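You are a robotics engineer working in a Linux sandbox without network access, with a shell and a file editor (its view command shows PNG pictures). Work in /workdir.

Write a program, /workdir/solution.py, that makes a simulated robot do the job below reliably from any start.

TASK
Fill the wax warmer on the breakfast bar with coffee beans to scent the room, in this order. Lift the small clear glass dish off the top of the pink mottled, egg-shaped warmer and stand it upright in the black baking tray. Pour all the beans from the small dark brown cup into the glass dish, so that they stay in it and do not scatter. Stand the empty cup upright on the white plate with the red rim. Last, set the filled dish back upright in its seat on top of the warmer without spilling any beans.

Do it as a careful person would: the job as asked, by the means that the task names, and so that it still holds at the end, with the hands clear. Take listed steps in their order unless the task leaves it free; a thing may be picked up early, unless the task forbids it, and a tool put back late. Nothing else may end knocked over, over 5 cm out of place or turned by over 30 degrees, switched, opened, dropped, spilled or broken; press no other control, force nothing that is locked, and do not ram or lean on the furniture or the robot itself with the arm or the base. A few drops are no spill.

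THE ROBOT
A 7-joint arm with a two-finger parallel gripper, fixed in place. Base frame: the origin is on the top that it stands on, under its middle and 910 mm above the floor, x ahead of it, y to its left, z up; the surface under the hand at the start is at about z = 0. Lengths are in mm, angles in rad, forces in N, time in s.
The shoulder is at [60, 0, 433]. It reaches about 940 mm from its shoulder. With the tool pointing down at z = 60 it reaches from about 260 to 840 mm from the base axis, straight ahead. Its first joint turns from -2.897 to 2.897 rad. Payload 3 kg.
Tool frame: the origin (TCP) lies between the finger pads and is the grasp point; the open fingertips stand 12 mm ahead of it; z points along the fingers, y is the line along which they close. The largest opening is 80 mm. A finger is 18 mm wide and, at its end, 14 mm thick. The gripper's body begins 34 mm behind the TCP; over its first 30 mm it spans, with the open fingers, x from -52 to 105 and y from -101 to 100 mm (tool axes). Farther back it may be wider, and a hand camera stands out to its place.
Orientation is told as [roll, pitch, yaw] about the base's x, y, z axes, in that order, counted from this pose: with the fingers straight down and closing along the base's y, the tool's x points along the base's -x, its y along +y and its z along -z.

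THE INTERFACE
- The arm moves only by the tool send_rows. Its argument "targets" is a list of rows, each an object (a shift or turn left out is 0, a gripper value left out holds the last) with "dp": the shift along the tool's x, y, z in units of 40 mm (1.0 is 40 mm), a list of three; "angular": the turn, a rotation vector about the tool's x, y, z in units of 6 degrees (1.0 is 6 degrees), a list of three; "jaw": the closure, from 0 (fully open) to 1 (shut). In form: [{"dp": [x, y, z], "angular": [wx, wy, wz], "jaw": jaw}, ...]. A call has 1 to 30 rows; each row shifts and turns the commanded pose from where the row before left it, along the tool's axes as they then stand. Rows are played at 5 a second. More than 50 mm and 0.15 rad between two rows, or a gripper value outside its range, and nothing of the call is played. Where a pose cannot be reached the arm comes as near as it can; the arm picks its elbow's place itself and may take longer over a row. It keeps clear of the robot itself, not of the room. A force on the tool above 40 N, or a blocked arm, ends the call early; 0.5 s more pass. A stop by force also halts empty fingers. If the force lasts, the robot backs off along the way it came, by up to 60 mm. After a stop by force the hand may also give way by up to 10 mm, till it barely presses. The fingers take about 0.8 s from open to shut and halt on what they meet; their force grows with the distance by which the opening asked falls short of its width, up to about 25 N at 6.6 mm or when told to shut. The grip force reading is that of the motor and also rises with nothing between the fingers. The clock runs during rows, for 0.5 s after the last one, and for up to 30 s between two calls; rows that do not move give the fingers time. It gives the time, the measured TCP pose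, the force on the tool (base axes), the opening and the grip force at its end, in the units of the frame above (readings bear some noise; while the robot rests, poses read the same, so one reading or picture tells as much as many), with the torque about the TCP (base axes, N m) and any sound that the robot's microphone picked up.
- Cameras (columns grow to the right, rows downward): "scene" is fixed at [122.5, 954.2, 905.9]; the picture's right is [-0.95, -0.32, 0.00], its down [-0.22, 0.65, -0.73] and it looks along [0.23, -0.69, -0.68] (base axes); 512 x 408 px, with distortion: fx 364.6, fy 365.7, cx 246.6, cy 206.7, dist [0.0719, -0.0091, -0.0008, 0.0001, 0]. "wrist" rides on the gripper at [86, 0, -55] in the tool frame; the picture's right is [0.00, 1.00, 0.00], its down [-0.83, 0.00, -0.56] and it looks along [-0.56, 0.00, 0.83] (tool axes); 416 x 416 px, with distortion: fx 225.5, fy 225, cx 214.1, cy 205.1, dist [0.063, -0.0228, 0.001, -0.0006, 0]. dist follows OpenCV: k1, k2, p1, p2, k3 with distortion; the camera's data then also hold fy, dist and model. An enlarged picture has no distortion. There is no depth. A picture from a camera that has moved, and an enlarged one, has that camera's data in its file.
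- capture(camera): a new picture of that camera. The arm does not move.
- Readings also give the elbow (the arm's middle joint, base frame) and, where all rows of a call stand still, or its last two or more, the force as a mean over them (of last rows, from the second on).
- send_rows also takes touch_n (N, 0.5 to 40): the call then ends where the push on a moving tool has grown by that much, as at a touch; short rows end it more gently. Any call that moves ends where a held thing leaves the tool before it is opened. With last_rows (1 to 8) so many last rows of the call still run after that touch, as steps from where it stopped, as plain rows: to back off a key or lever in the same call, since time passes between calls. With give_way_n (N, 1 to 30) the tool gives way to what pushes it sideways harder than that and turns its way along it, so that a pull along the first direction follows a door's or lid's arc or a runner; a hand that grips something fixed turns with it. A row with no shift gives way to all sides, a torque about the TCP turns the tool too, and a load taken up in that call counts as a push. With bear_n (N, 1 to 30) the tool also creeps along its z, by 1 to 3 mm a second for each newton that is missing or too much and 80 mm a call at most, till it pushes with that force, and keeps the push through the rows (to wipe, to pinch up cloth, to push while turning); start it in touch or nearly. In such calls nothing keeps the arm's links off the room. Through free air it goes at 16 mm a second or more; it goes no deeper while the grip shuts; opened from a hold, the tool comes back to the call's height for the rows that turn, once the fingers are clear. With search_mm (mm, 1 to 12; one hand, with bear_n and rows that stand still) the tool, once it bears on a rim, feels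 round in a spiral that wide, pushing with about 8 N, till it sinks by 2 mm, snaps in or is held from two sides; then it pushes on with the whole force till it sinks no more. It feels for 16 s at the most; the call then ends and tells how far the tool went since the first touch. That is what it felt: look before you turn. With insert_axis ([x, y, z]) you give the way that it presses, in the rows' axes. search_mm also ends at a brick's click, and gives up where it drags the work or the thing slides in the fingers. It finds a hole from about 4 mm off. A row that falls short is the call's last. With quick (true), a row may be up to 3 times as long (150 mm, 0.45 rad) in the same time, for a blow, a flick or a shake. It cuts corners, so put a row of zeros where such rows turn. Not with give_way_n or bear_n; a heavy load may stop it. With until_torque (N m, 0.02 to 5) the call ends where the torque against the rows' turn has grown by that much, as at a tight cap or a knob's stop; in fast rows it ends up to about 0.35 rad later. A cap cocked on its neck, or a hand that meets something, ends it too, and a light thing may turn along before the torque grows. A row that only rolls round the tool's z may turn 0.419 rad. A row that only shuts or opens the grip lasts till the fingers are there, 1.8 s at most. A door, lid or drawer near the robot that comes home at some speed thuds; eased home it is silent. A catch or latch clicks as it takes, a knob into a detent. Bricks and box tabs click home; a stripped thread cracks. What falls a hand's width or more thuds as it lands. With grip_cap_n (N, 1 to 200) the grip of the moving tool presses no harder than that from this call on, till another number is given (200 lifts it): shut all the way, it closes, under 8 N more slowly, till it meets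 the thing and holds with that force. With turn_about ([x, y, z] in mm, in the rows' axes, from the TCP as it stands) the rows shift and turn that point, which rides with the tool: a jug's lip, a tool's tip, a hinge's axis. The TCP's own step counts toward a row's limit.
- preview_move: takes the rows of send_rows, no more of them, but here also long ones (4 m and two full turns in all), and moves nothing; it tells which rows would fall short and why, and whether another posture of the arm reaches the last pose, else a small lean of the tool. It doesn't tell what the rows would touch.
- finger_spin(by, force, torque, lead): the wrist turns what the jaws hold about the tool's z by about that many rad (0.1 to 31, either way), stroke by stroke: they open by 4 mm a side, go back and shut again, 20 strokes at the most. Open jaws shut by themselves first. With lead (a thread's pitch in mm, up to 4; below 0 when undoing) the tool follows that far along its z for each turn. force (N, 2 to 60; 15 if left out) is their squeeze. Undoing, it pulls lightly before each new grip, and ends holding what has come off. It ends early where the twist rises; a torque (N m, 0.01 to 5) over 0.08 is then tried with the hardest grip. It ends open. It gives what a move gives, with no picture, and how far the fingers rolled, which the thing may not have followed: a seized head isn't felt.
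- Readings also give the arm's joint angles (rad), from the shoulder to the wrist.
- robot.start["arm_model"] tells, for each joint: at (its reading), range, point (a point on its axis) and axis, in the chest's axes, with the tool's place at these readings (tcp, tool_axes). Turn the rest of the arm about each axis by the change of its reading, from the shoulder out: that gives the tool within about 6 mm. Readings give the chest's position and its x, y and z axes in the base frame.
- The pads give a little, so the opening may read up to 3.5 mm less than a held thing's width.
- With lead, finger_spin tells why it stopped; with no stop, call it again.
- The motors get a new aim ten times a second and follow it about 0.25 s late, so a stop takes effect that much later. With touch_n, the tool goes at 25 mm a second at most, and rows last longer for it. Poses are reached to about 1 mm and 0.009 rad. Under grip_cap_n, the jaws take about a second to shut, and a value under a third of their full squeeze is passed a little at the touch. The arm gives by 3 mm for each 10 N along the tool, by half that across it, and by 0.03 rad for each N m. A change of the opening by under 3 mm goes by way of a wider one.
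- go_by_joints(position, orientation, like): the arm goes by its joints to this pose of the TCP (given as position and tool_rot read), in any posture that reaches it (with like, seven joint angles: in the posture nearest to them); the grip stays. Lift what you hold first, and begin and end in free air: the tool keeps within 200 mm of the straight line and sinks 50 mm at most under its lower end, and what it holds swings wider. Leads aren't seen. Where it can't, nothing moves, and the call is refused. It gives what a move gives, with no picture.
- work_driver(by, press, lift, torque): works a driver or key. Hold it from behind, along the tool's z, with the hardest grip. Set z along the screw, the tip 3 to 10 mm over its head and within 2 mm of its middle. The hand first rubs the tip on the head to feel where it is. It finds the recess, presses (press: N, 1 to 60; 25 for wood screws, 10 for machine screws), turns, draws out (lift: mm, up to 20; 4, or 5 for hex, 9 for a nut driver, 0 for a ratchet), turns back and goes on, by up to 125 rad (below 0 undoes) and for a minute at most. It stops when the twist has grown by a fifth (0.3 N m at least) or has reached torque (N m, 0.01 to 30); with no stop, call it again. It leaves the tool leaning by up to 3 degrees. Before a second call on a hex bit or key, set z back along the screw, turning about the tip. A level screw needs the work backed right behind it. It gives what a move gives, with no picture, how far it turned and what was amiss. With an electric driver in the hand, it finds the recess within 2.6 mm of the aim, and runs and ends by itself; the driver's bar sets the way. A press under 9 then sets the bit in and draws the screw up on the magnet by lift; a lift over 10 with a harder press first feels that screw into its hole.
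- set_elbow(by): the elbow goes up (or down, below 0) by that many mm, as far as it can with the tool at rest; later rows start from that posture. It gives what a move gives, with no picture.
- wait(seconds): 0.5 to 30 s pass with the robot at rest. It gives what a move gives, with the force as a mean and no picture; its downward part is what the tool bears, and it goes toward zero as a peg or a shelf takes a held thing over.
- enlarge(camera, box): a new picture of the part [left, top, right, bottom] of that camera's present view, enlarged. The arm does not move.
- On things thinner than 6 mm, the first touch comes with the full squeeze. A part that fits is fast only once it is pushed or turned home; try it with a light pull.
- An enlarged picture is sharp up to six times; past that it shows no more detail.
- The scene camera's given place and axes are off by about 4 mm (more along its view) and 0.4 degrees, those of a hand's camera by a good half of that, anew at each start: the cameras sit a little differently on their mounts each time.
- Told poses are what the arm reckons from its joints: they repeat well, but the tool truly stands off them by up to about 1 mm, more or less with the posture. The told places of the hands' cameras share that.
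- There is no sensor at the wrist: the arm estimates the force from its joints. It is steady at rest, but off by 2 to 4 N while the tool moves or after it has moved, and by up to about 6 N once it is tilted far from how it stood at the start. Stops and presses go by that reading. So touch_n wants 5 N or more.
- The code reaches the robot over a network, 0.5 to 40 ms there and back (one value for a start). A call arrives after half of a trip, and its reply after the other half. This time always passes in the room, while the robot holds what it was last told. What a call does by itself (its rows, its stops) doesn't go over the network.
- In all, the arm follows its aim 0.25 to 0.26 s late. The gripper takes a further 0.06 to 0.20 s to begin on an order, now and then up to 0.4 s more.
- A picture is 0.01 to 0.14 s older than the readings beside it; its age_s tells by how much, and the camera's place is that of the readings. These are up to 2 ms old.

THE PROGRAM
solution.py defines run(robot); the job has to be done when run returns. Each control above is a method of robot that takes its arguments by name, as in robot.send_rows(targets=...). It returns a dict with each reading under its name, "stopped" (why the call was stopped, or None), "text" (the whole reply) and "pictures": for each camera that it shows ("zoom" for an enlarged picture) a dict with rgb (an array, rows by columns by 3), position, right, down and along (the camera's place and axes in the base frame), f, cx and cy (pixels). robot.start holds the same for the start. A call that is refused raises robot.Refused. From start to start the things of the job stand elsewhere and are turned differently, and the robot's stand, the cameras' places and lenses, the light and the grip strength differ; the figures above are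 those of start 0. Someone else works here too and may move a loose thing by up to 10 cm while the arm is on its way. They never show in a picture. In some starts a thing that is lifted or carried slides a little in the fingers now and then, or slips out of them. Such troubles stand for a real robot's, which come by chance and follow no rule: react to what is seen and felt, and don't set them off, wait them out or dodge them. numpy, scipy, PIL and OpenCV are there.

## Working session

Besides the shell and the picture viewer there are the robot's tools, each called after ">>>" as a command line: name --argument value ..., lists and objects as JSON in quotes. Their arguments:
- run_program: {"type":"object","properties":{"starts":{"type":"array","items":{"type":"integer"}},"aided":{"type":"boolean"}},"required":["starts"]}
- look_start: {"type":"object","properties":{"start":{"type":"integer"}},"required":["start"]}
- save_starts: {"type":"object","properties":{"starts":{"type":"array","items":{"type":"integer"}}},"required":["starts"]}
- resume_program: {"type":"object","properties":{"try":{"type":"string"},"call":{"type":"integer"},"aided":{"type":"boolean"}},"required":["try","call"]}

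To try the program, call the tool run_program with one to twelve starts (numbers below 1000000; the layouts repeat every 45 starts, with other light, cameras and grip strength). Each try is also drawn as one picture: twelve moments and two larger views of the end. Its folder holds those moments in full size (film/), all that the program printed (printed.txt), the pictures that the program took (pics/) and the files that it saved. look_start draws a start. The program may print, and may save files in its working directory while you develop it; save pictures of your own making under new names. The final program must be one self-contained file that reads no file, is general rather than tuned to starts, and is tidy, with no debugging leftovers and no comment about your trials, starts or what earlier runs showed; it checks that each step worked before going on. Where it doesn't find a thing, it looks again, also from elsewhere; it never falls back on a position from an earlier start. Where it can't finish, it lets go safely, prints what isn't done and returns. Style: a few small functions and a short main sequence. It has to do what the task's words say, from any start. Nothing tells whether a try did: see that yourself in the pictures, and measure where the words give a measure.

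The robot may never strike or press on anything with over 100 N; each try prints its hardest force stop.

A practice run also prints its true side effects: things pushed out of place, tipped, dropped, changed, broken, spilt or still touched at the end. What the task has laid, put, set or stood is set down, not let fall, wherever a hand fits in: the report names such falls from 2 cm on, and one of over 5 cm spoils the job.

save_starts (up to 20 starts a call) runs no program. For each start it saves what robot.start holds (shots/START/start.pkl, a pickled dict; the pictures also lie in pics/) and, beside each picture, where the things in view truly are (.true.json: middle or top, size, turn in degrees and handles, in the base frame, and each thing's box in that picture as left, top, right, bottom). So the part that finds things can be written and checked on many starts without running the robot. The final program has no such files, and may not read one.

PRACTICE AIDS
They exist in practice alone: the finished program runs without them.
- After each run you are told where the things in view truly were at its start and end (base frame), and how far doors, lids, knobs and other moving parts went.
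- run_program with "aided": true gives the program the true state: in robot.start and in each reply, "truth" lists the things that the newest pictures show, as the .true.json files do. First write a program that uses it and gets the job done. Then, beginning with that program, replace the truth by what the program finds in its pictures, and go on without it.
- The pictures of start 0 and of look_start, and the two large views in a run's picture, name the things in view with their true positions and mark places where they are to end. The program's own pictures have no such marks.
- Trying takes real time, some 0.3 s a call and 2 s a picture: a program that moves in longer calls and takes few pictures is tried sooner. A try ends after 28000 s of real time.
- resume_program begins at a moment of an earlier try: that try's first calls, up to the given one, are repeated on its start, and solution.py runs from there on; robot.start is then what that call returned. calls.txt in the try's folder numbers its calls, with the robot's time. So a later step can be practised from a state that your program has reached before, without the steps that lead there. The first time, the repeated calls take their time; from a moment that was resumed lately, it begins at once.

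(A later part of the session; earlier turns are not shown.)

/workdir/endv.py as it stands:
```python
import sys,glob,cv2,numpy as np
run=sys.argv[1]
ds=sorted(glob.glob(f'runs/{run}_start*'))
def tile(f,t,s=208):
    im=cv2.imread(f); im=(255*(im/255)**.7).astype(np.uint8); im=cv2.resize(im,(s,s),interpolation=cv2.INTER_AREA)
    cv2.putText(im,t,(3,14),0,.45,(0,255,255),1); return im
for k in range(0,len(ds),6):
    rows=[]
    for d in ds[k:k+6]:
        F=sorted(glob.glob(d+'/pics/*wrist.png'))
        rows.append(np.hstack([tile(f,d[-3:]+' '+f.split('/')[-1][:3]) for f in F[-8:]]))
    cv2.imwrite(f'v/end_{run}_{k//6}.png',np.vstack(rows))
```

View /workdir/v/odd_028.png

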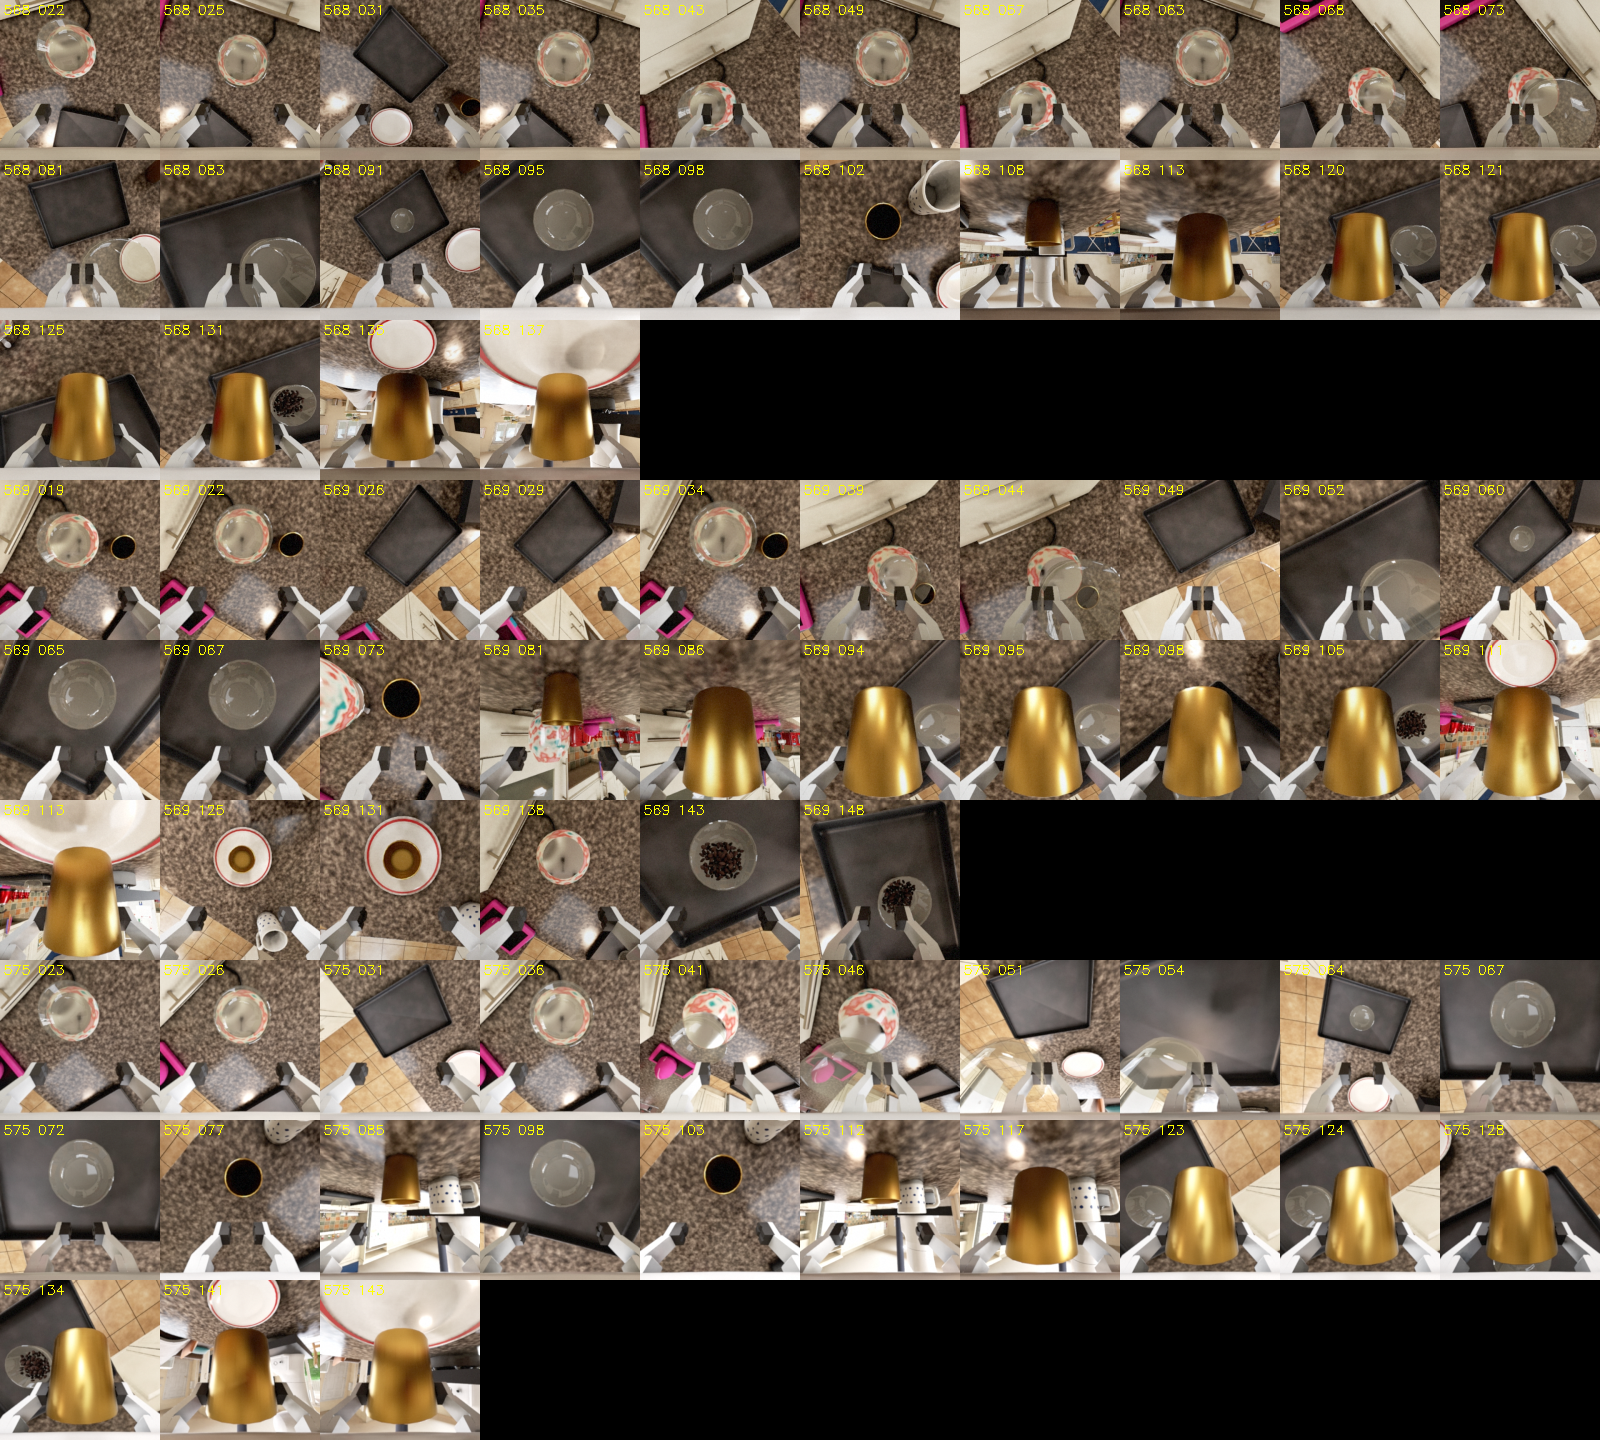

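View /workdir/v/end_028_0.png

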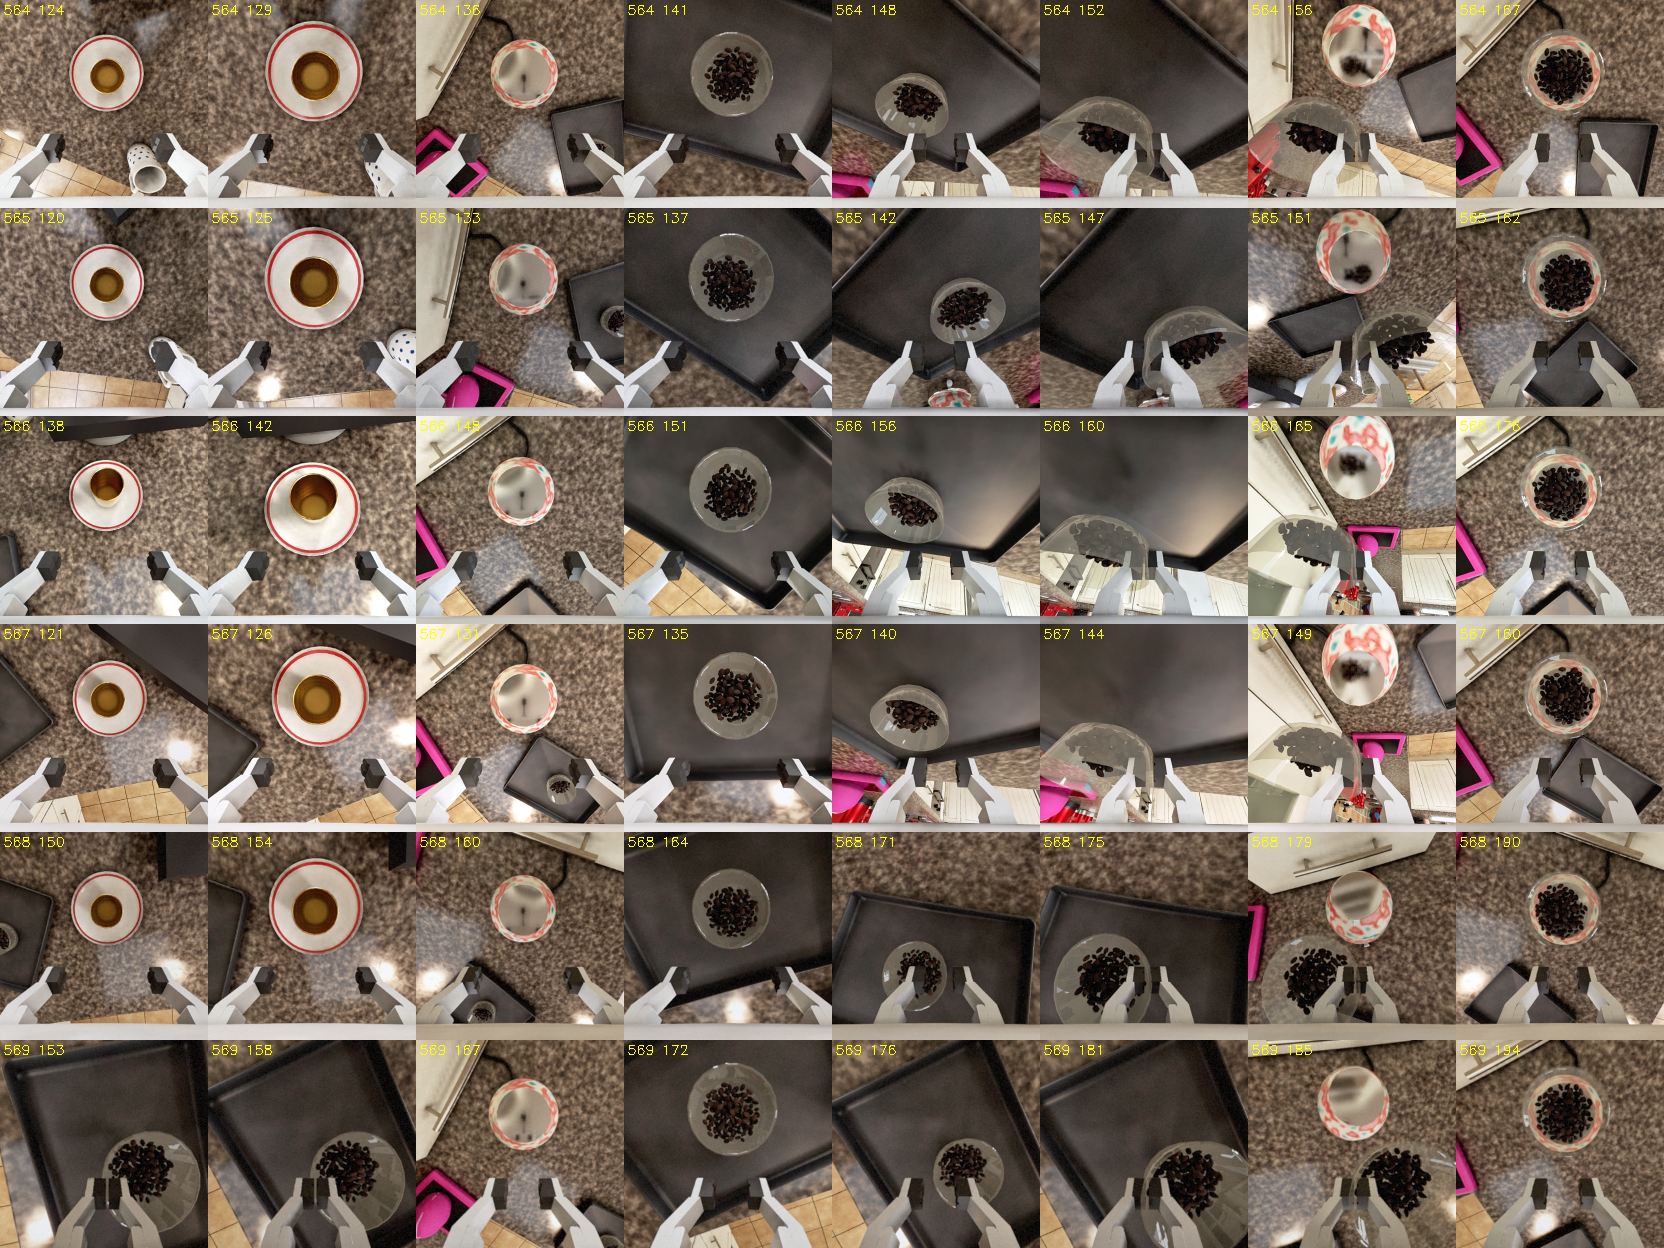

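View /workdir/v/end_028_1.png

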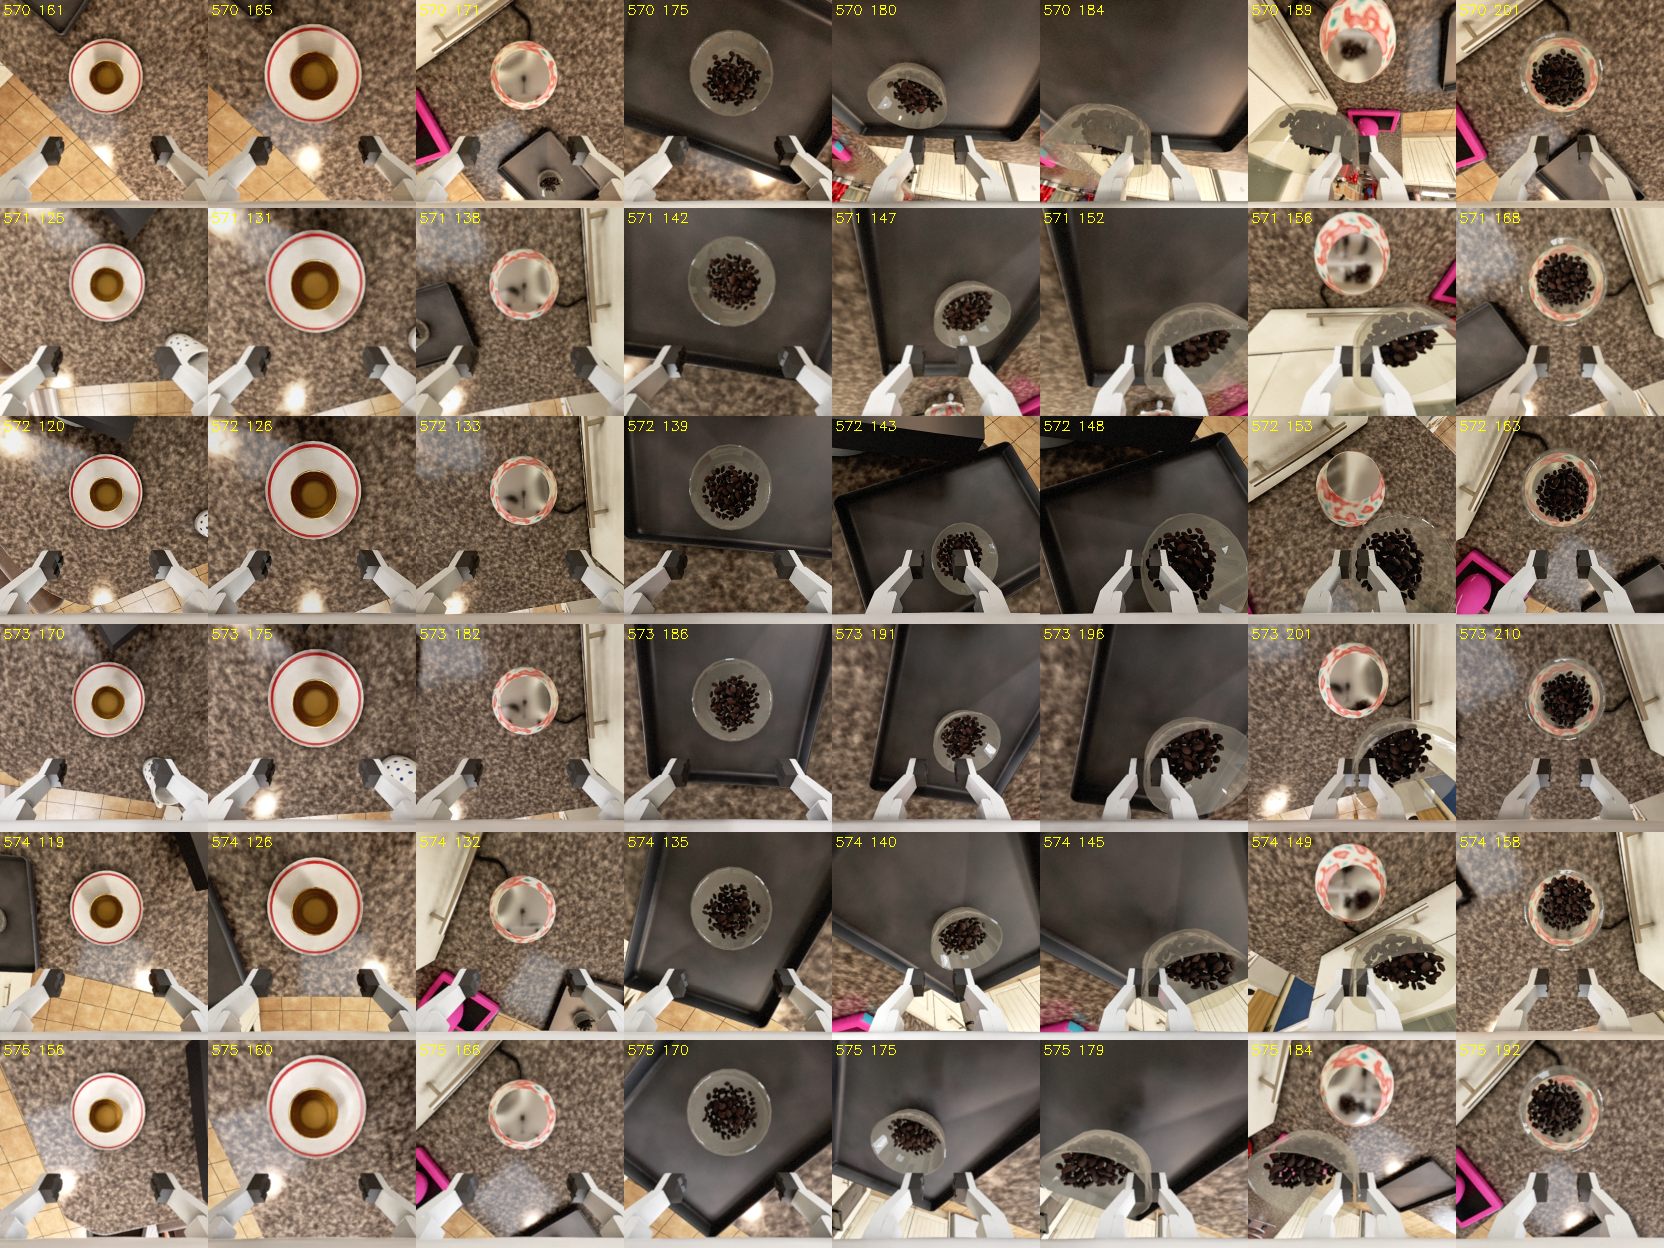

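>>> run_program --starts '[576,577,578,579,580,581,582,583,584]'

```text
start 576: the program ran to its end; ended at 308 s after 179 calls; force stops 0; side effects: none; picture: runs/029_start576/film.png
truly, at the start (base frame, mm): wax dish middle [679.0, 552.0, 185.0], turned -45.0 degrees; baking tray middle [454.0, 404.0, 13.0], turned -22.0 degrees; coffee bean cup middle [585.0, 119.0, 38.0], turned 121.0 degrees; side plate middle [242.0, 122.0, 12.0], turned -179.0 degrees
truly, at the end (base frame, mm): wax dish middle [677.0, 553.0, 185.0], turned -61.0 degrees; baking tray middle [454.0, 404.0, 13.0], turned -22.0 degrees; coffee bean cup middle [245.0, 121.0, 47.0], turned 177.0 degrees; side plate middle [242.0, 122.0, 12.0], turned -179.0 degrees
truly, parts that move: wax warmer button slides from 0 (shut) to 3 (open) mm: -0 at the start, -0 to -0 on the way, -0 at the end; odds and ends drawer slides from 0 (shut) to 220 (open) mm: 0 at the start, 0 to 0 on the way, 0 at the end
Trouble: the cup slipped out of the fingers.
Trouble: the cup slid to the fingertips.
Done: the filled dish sits on the warmer and the empty cup stands on the plate.

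start 577: the program ran to its end; ended at 245 s after 138 calls; force stops 0; side effects: none; picture: runs/029_start577/film.png
truly, at the start (base frame, mm): wax dish middle [679.0, 410.0, 185.0], turned -45.0 degrees; baking tray middle [322.0, 322.0, 13.0], turned 121.0 degrees; coffee bean cup middle [462.0, 130.0, 38.0], turned -169.0 degrees; side plate middle [234.0, -241.0, 12.0], turned -164.0 degrees
truly, at the end (base frame, mm): wax dish middle [677.0, 411.0, 185.0], turned -131.0 degrees; baking tray middle [322.0, 322.0, 13.0], turned 121.0 degrees; coffee bean cup middle [241.0, -242.0, 47.0], turned 150.0 degrees; side plate middle [234.0, -241.0, 12.0], turned -164.0 degrees
truly, parts that move: wax warmer button slides from 0 (shut) to 3 (open) mm: -0 at the start, -0 to -0 on the way, -0 at the end; odds and ends drawer slides from 0 (shut) to 220 (open) mm: 0 at the start, 0 to 0 on the way, 0 at the end
Done: the filled dish sits on the warmer and the empty cup stands on the plate.

start 578: the program ran to its end; ended at 234 s after 135 calls; force stops 0; side effects: none; picture: runs/029_start578/film.png
truly, at the start (base frame, mm): wax dish middle [870.0, 210.0, 185.0], turned -90.0 degrees; baking tray middle [494.0, 318.0, 13.0], turned -121.0 degrees; coffee bean cup middle [650.0, 33.0, 38.0], turned 122.0 degrees; side plate middle [156.0, 331.0, 12.0], turned 45.0 degrees
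truly, at the end (base frame, mm): wax dish middle [870.0, 209.0, 185.0], turned -119.0 degrees; baking tray middle [494.0, 318.0, 13.0], turned -121.0 degrees; coffee bean cup middle [153.0, 332.0, 47.0], turned -116.0 degrees; side plate middle [156.0, 331.0, 12.0], turned 45.0 degrees
truly, parts that move: odds and ends drawer slides from 0 (shut) to 220 (open) mm: 0 at the start, 0 to 0 on the way, 0 at the end; wax warmer button slides from 0 (shut) to 3 (open) mm: -0 at the start, -0 to -0 on the way, -0 at the end
Done: the filled dish sits on the warmer and the empty cup stands on the plate.

start 579: the program ran to its end; ended at 232 s after 133 calls; force stops 0; side effects: none; picture: runs/029_start579/film.png
truly, at the start (base frame, mm): wax dish middle [820.0, 260.0, 185.0], turned -90.0 degrees; baking tray middle [507.0, 500.0, 13.0], turned 89.0 degrees; coffee bean cup middle [472.0, -44.0, 38.0], turned -175.0 degrees; side plate middle [54.0, 394.0, 12.0], turned -64.0 degrees
truly, at the end (base frame, mm): wax dish middle [818.0, 262.0, 185.0], turned -34.0 degrees; baking tray middle [507.0, 500.0, 13.0], turned 89.0 degrees; coffee bean cup middle [54.0, 393.0, 47.0], turned -112.0 degrees; side plate middle [54.0, 394.0, 12.0], turned -64.0 degrees
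truly, parts that move: wax warmer button slides from 0 (shut) to 3 (open) mm: -0 at the start, -0 to -0 on the way, -0 at the end; odds and ends drawer slides from 0 (shut) to 220 (open) mm: 0 at the start, 0 to 0 on the way, 0 at the end
Done: the filled dish sits on the warmer and the empty cup stands on the plate.

start 580: the program ran to its end; ended at 282 s after 150 calls; force stops 0; side effects: none; picture: runs/029_start580/film.png
truly, at the start (base frame, mm): wax dish middle [749.0, 552.0, 185.0], turned -45.0 degrees; baking tray middle [420.0, 407.0, 13.0], turned 156.0 degrees; coffee bean cup middle [752.0, 285.0, 38.0], turned 26.0 degrees; side plate middle [274.0, 67.0, 12.0], turned -143.0 degrees
truly, at the end (base frame, mm): wax dish middle [749.0, 552.0, 185.0], turned 56.0 degrees; baking tray middle [420.0, 407.0, 13.0], turned 156.0 degrees; coffee bean cup middle [275.0, 68.0, 47.0], turned 132.0 degrees; side plate middle [274.0, 67.0, 12.0], turned -143.0 degrees
truly, parts that move: wax warmer button slides from 0 (shut) to 3 (open) mm: -0 at the start, -0 to -0 on the way, -0 at the end; odds and ends drawer slides from 0 (shut) to 220 (open) mm: 0 at the start, 0 to 0 on the way, 0 at the end; glazed cupboard door turns from 0 (shut) to 100 (open) degrees: 0 at the start, 0 to 0 on the way, 0 at the end
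Done: the filled dish sits on the warmer and the empty cup stands on the plate.

start 581: the program ran to its end; ended at 261 s after 141 calls; force stops 0; side effects: none; picture: runs/029_start581/film.png
truly, at the start (base frame, mm): wax dish middle [622.0, -467.0, 185.0], turned -135.0 degrees; baking tray middle [434.0, -228.0, 13.0], turned -114.0 degrees; coffee bean cup middle [231.0, -525.0, 38.0], turned 154.0 degrees; side plate middle [271.0, 128.0, 12.0], turned 118.0 degrees
truly, at the end (base frame, mm): wax dish middle [622.0, -465.0, 185.0], turned 27.0 degrees; baking tray middle [434.0, -228.0, 13.0], turned -114.0 degrees; coffee bean cup middle [274.0, 129.0, 47.0], turned 167.0 degrees; side plate middle [271.0, 128.0, 12.0], turned 118.0 degrees
truly, parts that move: odds and ends drawer slides from 0 (shut) to 220 (open) mm: 0 at the start, 0 to 0 on the way, 0 at the end; wax warmer button slides from 0 (shut) to 3 (open) mm: -0 at the start, -0 to -0 on the way, -0 at the end
Done: the filled dish sits on the warmer and the empty cup stands on the plate.

start 582: the program ran to its end; ended at 257 s after 141 calls; force stops 0; side effects: none; picture: runs/029_start582/film.png
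truly, at the start (base frame, mm): wax dish middle [820.0, 260.0, 185.0], turned -90.0 degrees; baking tray middle [500.0, 399.0, 13.0], turned 54.0 degrees; coffee bean cup middle [406.0, 44.0, 38.0], turned 101.0 degrees; side plate middle [101.0, 324.0, 12.0], turned -66.0 degrees
truly, at the end (base frame, mm): wax dish middle [819.0, 263.0, 185.0], turned -33.0 degrees; baking tray middle [500.0, 399.0, 13.0], turned 54.0 degrees; coffee bean cup middle [101.0, 331.0, 47.0], turned -152.0 degrees; side plate middle [101.0, 324.0, 12.0], turned -66.0 degrees
truly, parts that move: wax warmer button slides from 0 (shut) to 3 (open) mm: -0 at the start, -0 to -0 on the way, -0 at the end; odds and ends drawer slides from 0 (shut) to 220 (open) mm: 0 at the start, 0 to 0 on the way, 0 at the end
Done: the filled dish sits on the warmer and the empty cup stands on the plate.

start 583: the program ran to its end; ended at 253 s after 145 calls; force stops 0; side effects: none; picture: runs/029_start583/film.png
truly, at the start (base frame, mm): wax dish middle [750.0, 481.0, 185.0], turned -45.0 degrees; baking tray middle [380.0, 423.0, 13.0], turned -52.0 degrees; coffee bean cup middle [711.0, 52.0, 38.0], turned 140.0 degrees; side plate middle [260.0, 163.0, 12.0], turned -158.0 degrees
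truly, at the end (base frame, mm): wax dish middle [748.0, 481.0, 185.0], turned -93.0 degrees; baking tray middle [380.0, 423.0, 13.0], turned -52.0 degrees; coffee bean cup middle [263.0, 164.0, 47.0], turned -96.0 degrees; side plate middle [260.0, 163.0, 12.0], turned -158.0 degrees
truly, parts that move: wax warmer button slides from 0 (shut) to 3 (open) mm: -0 at the start, -0 to -0 on the way, -0 at the end; odds and ends drawer slides from 0 (shut) to 220 (open) mm: 0 at the start, 0 to 0 on the way, 0 at the end
Done: the filled dish sits on the warmer and the empty cup stands on the plate.

start 584: the program ran to its end; ended at 239 s after 139 calls; force stops 0; side effects: none; picture: runs/029_start584/film.png
truly, at the start (base frame, mm): wax dish middle [764.0, -467.0, 185.0], turned -135.0 degrees; baking tray middle [597.0, -229.0, 13.0], turned 102.0 degrees; coffee bean cup middle [385.0, -534.0, 38.0], turned -104.0 degrees; side plate middle [335.0, 92.0, 12.0], turned -131.0 degrees
truly, at the end (base frame, mm): wax dish middle [763.0, -468.0, 185.0], turned 169.0 degrees; baking tray middle [597.0, -229.0, 13.0], turned 102.0 degrees; coffee bean cup middle [338.0, 89.0, 47.0], turned 30.0 degrees; side plate middle [335.0, 92.0, 12.0], turned -131.0 degrees
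truly, parts that move: odds and ends drawer slides from 0 (shut) to 220 (open) mm: 0 at the start, 0 to 0 on the way, 0 at the end; wax warmer button slides from 0 (shut) to 3 (open) mm: -0 at the start, -0 to -0 on the way, -0 at the end
Done: the filled dish sits on the warmer and the empty cup stands on the plate.
```

```bash
cd /workdir && python3 endv.py 029; cmp solution.py final_candidate_1.py && for d in runs/02[6-9]_*; do cmp -s solution.py $d/solution.py || echo differs $d; done; cat runs/02[6-9]_*/printed.txt | sort | uniq -c; grep -l Trouble runs/02[6-9]_*/printed.txt | wc -l; grep -nE 'open\(|truth|pickle|json|imwrite' solution.py
```

```text
     45 Done: the filled dish sits on the warmer and the empty cup stands on the plate.
      1 Trouble: the cup slid to the fingertips.
      5 Trouble: the cup slipped out of the fingers.
      8 Trouble: the dish does not stand in the middle of the tray.
      1 Trouble: the dish slid to the fingertips.
14
```

View /workdir/v/end_029_0.png

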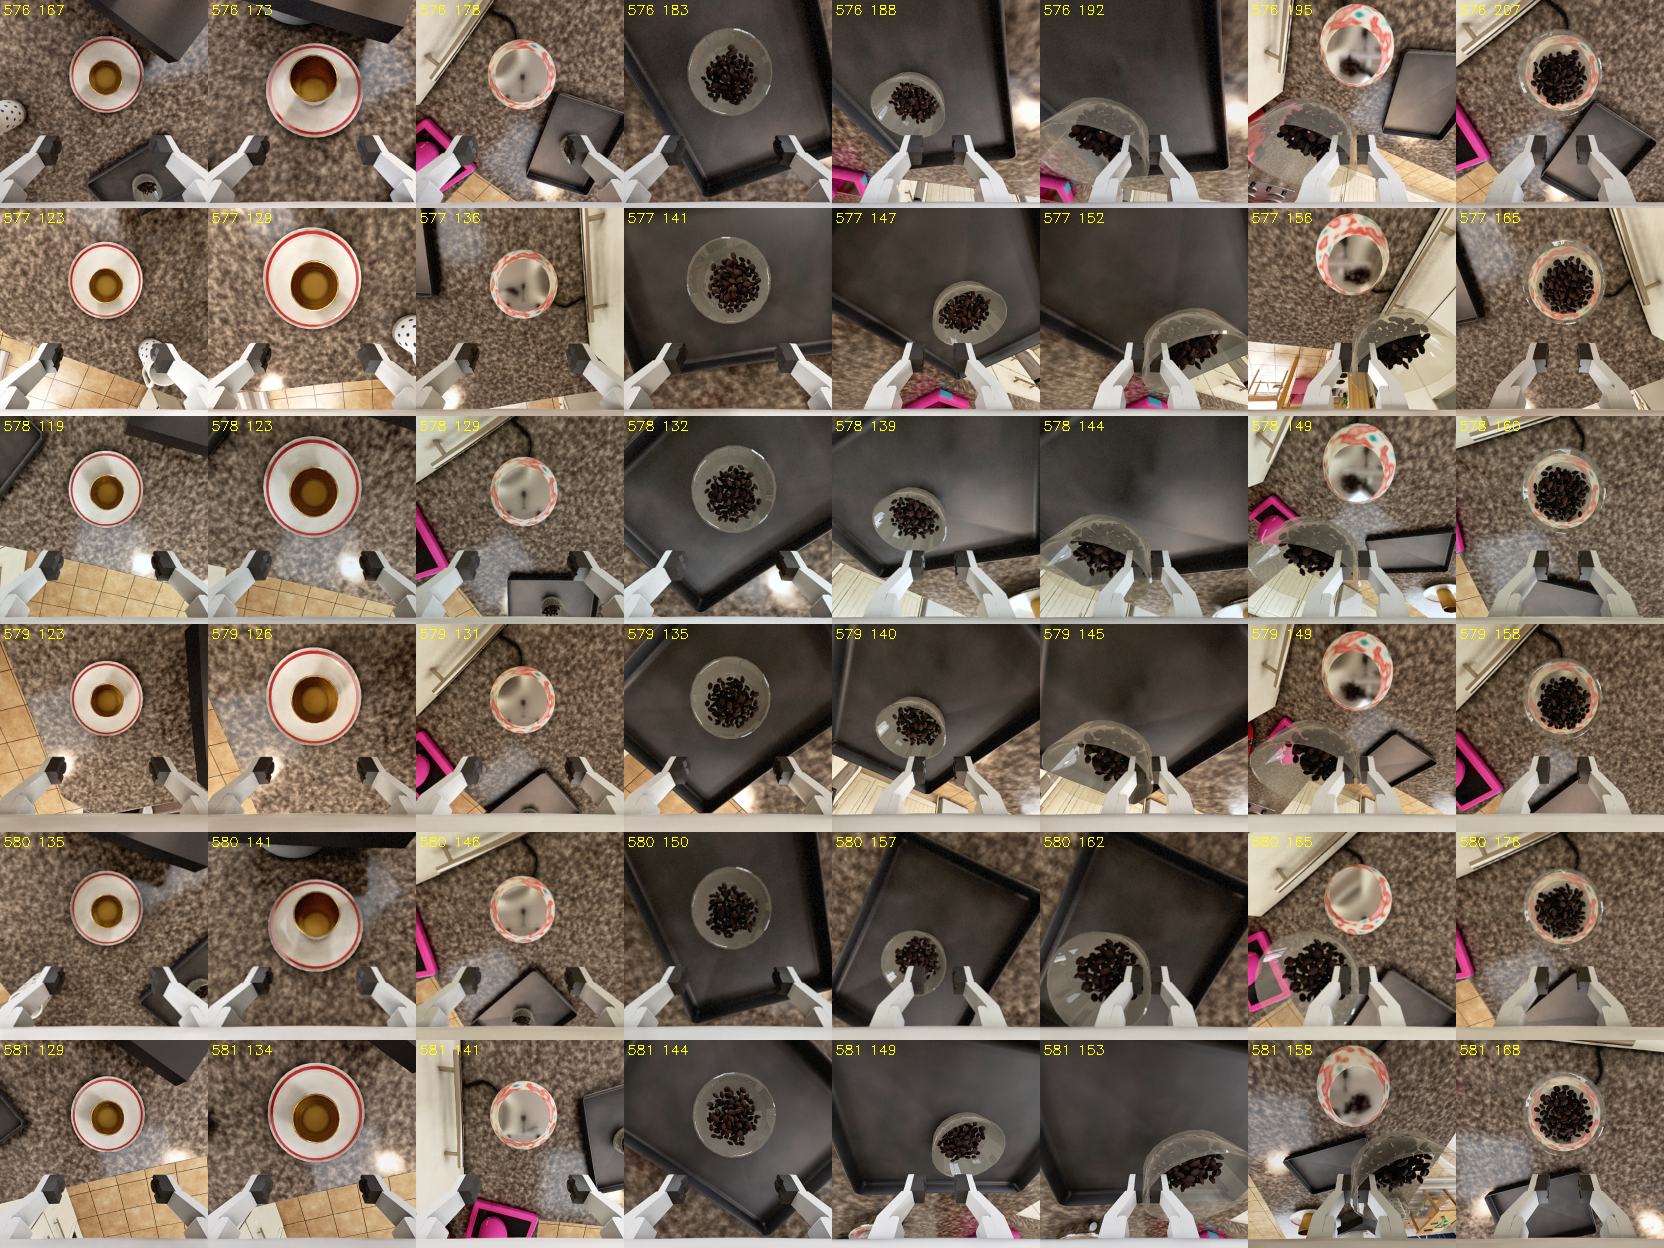

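View /workdir/v/end_029_1.png

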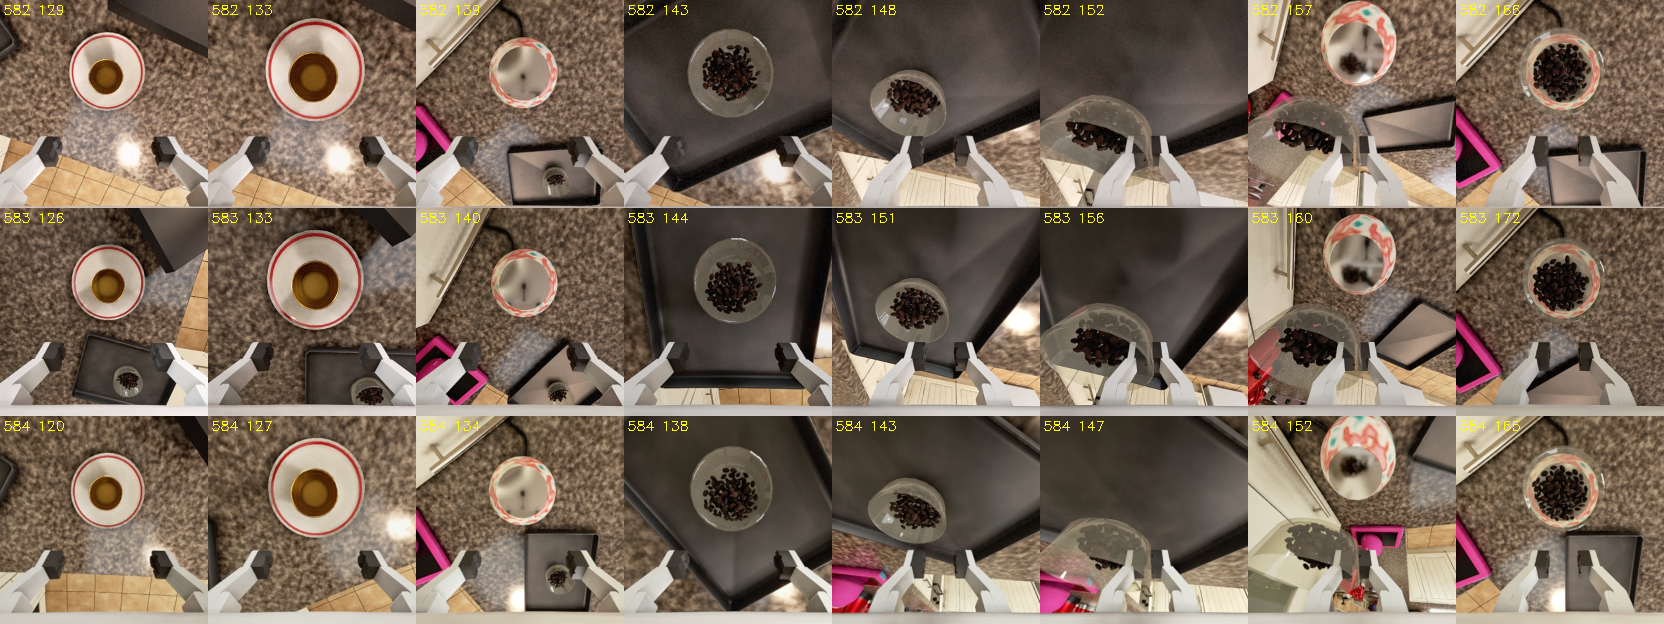

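View /workdir/runs/029_start576/film.png

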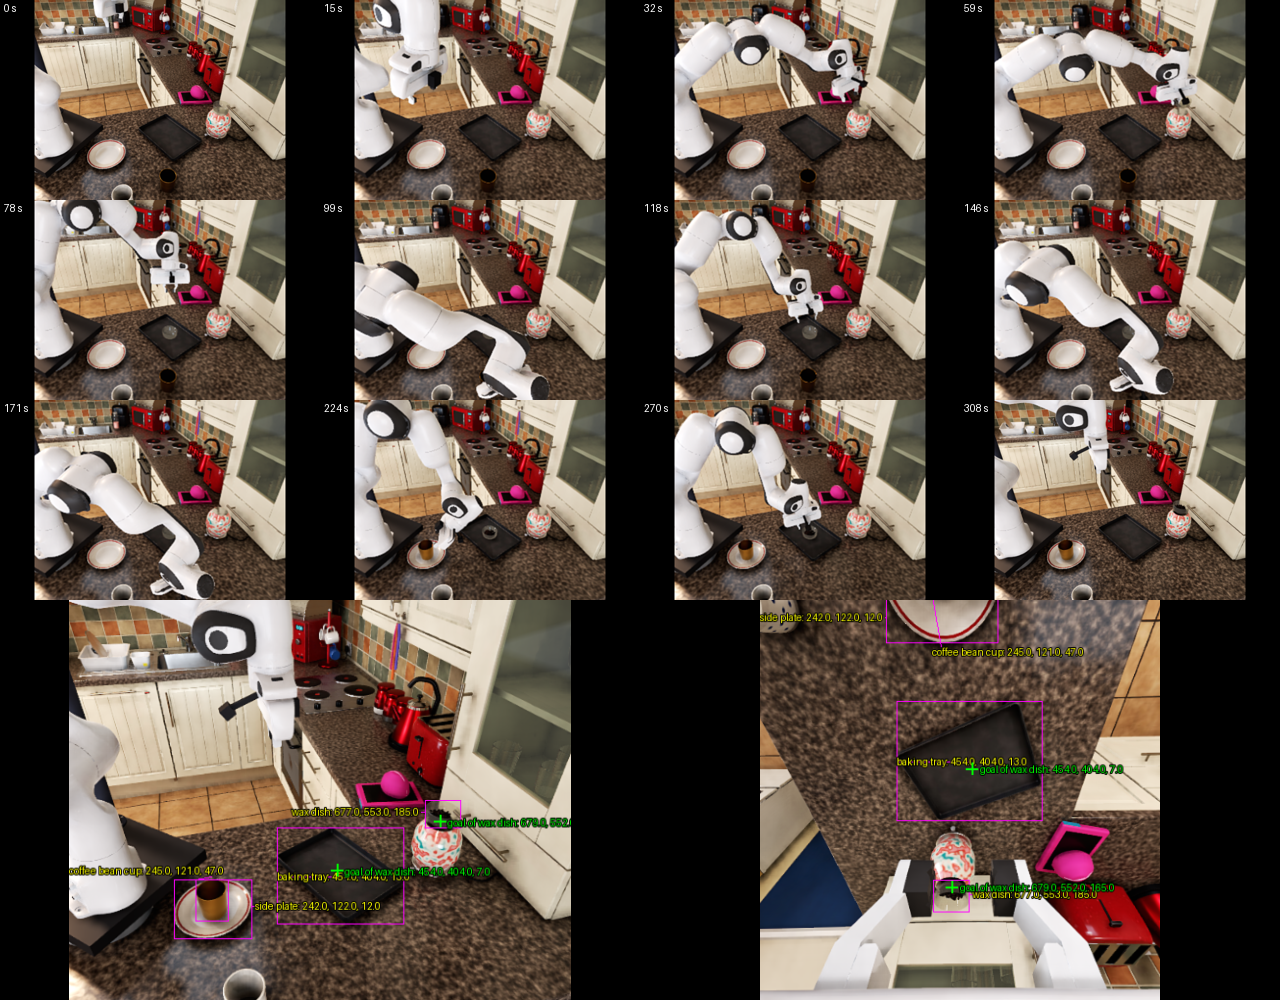

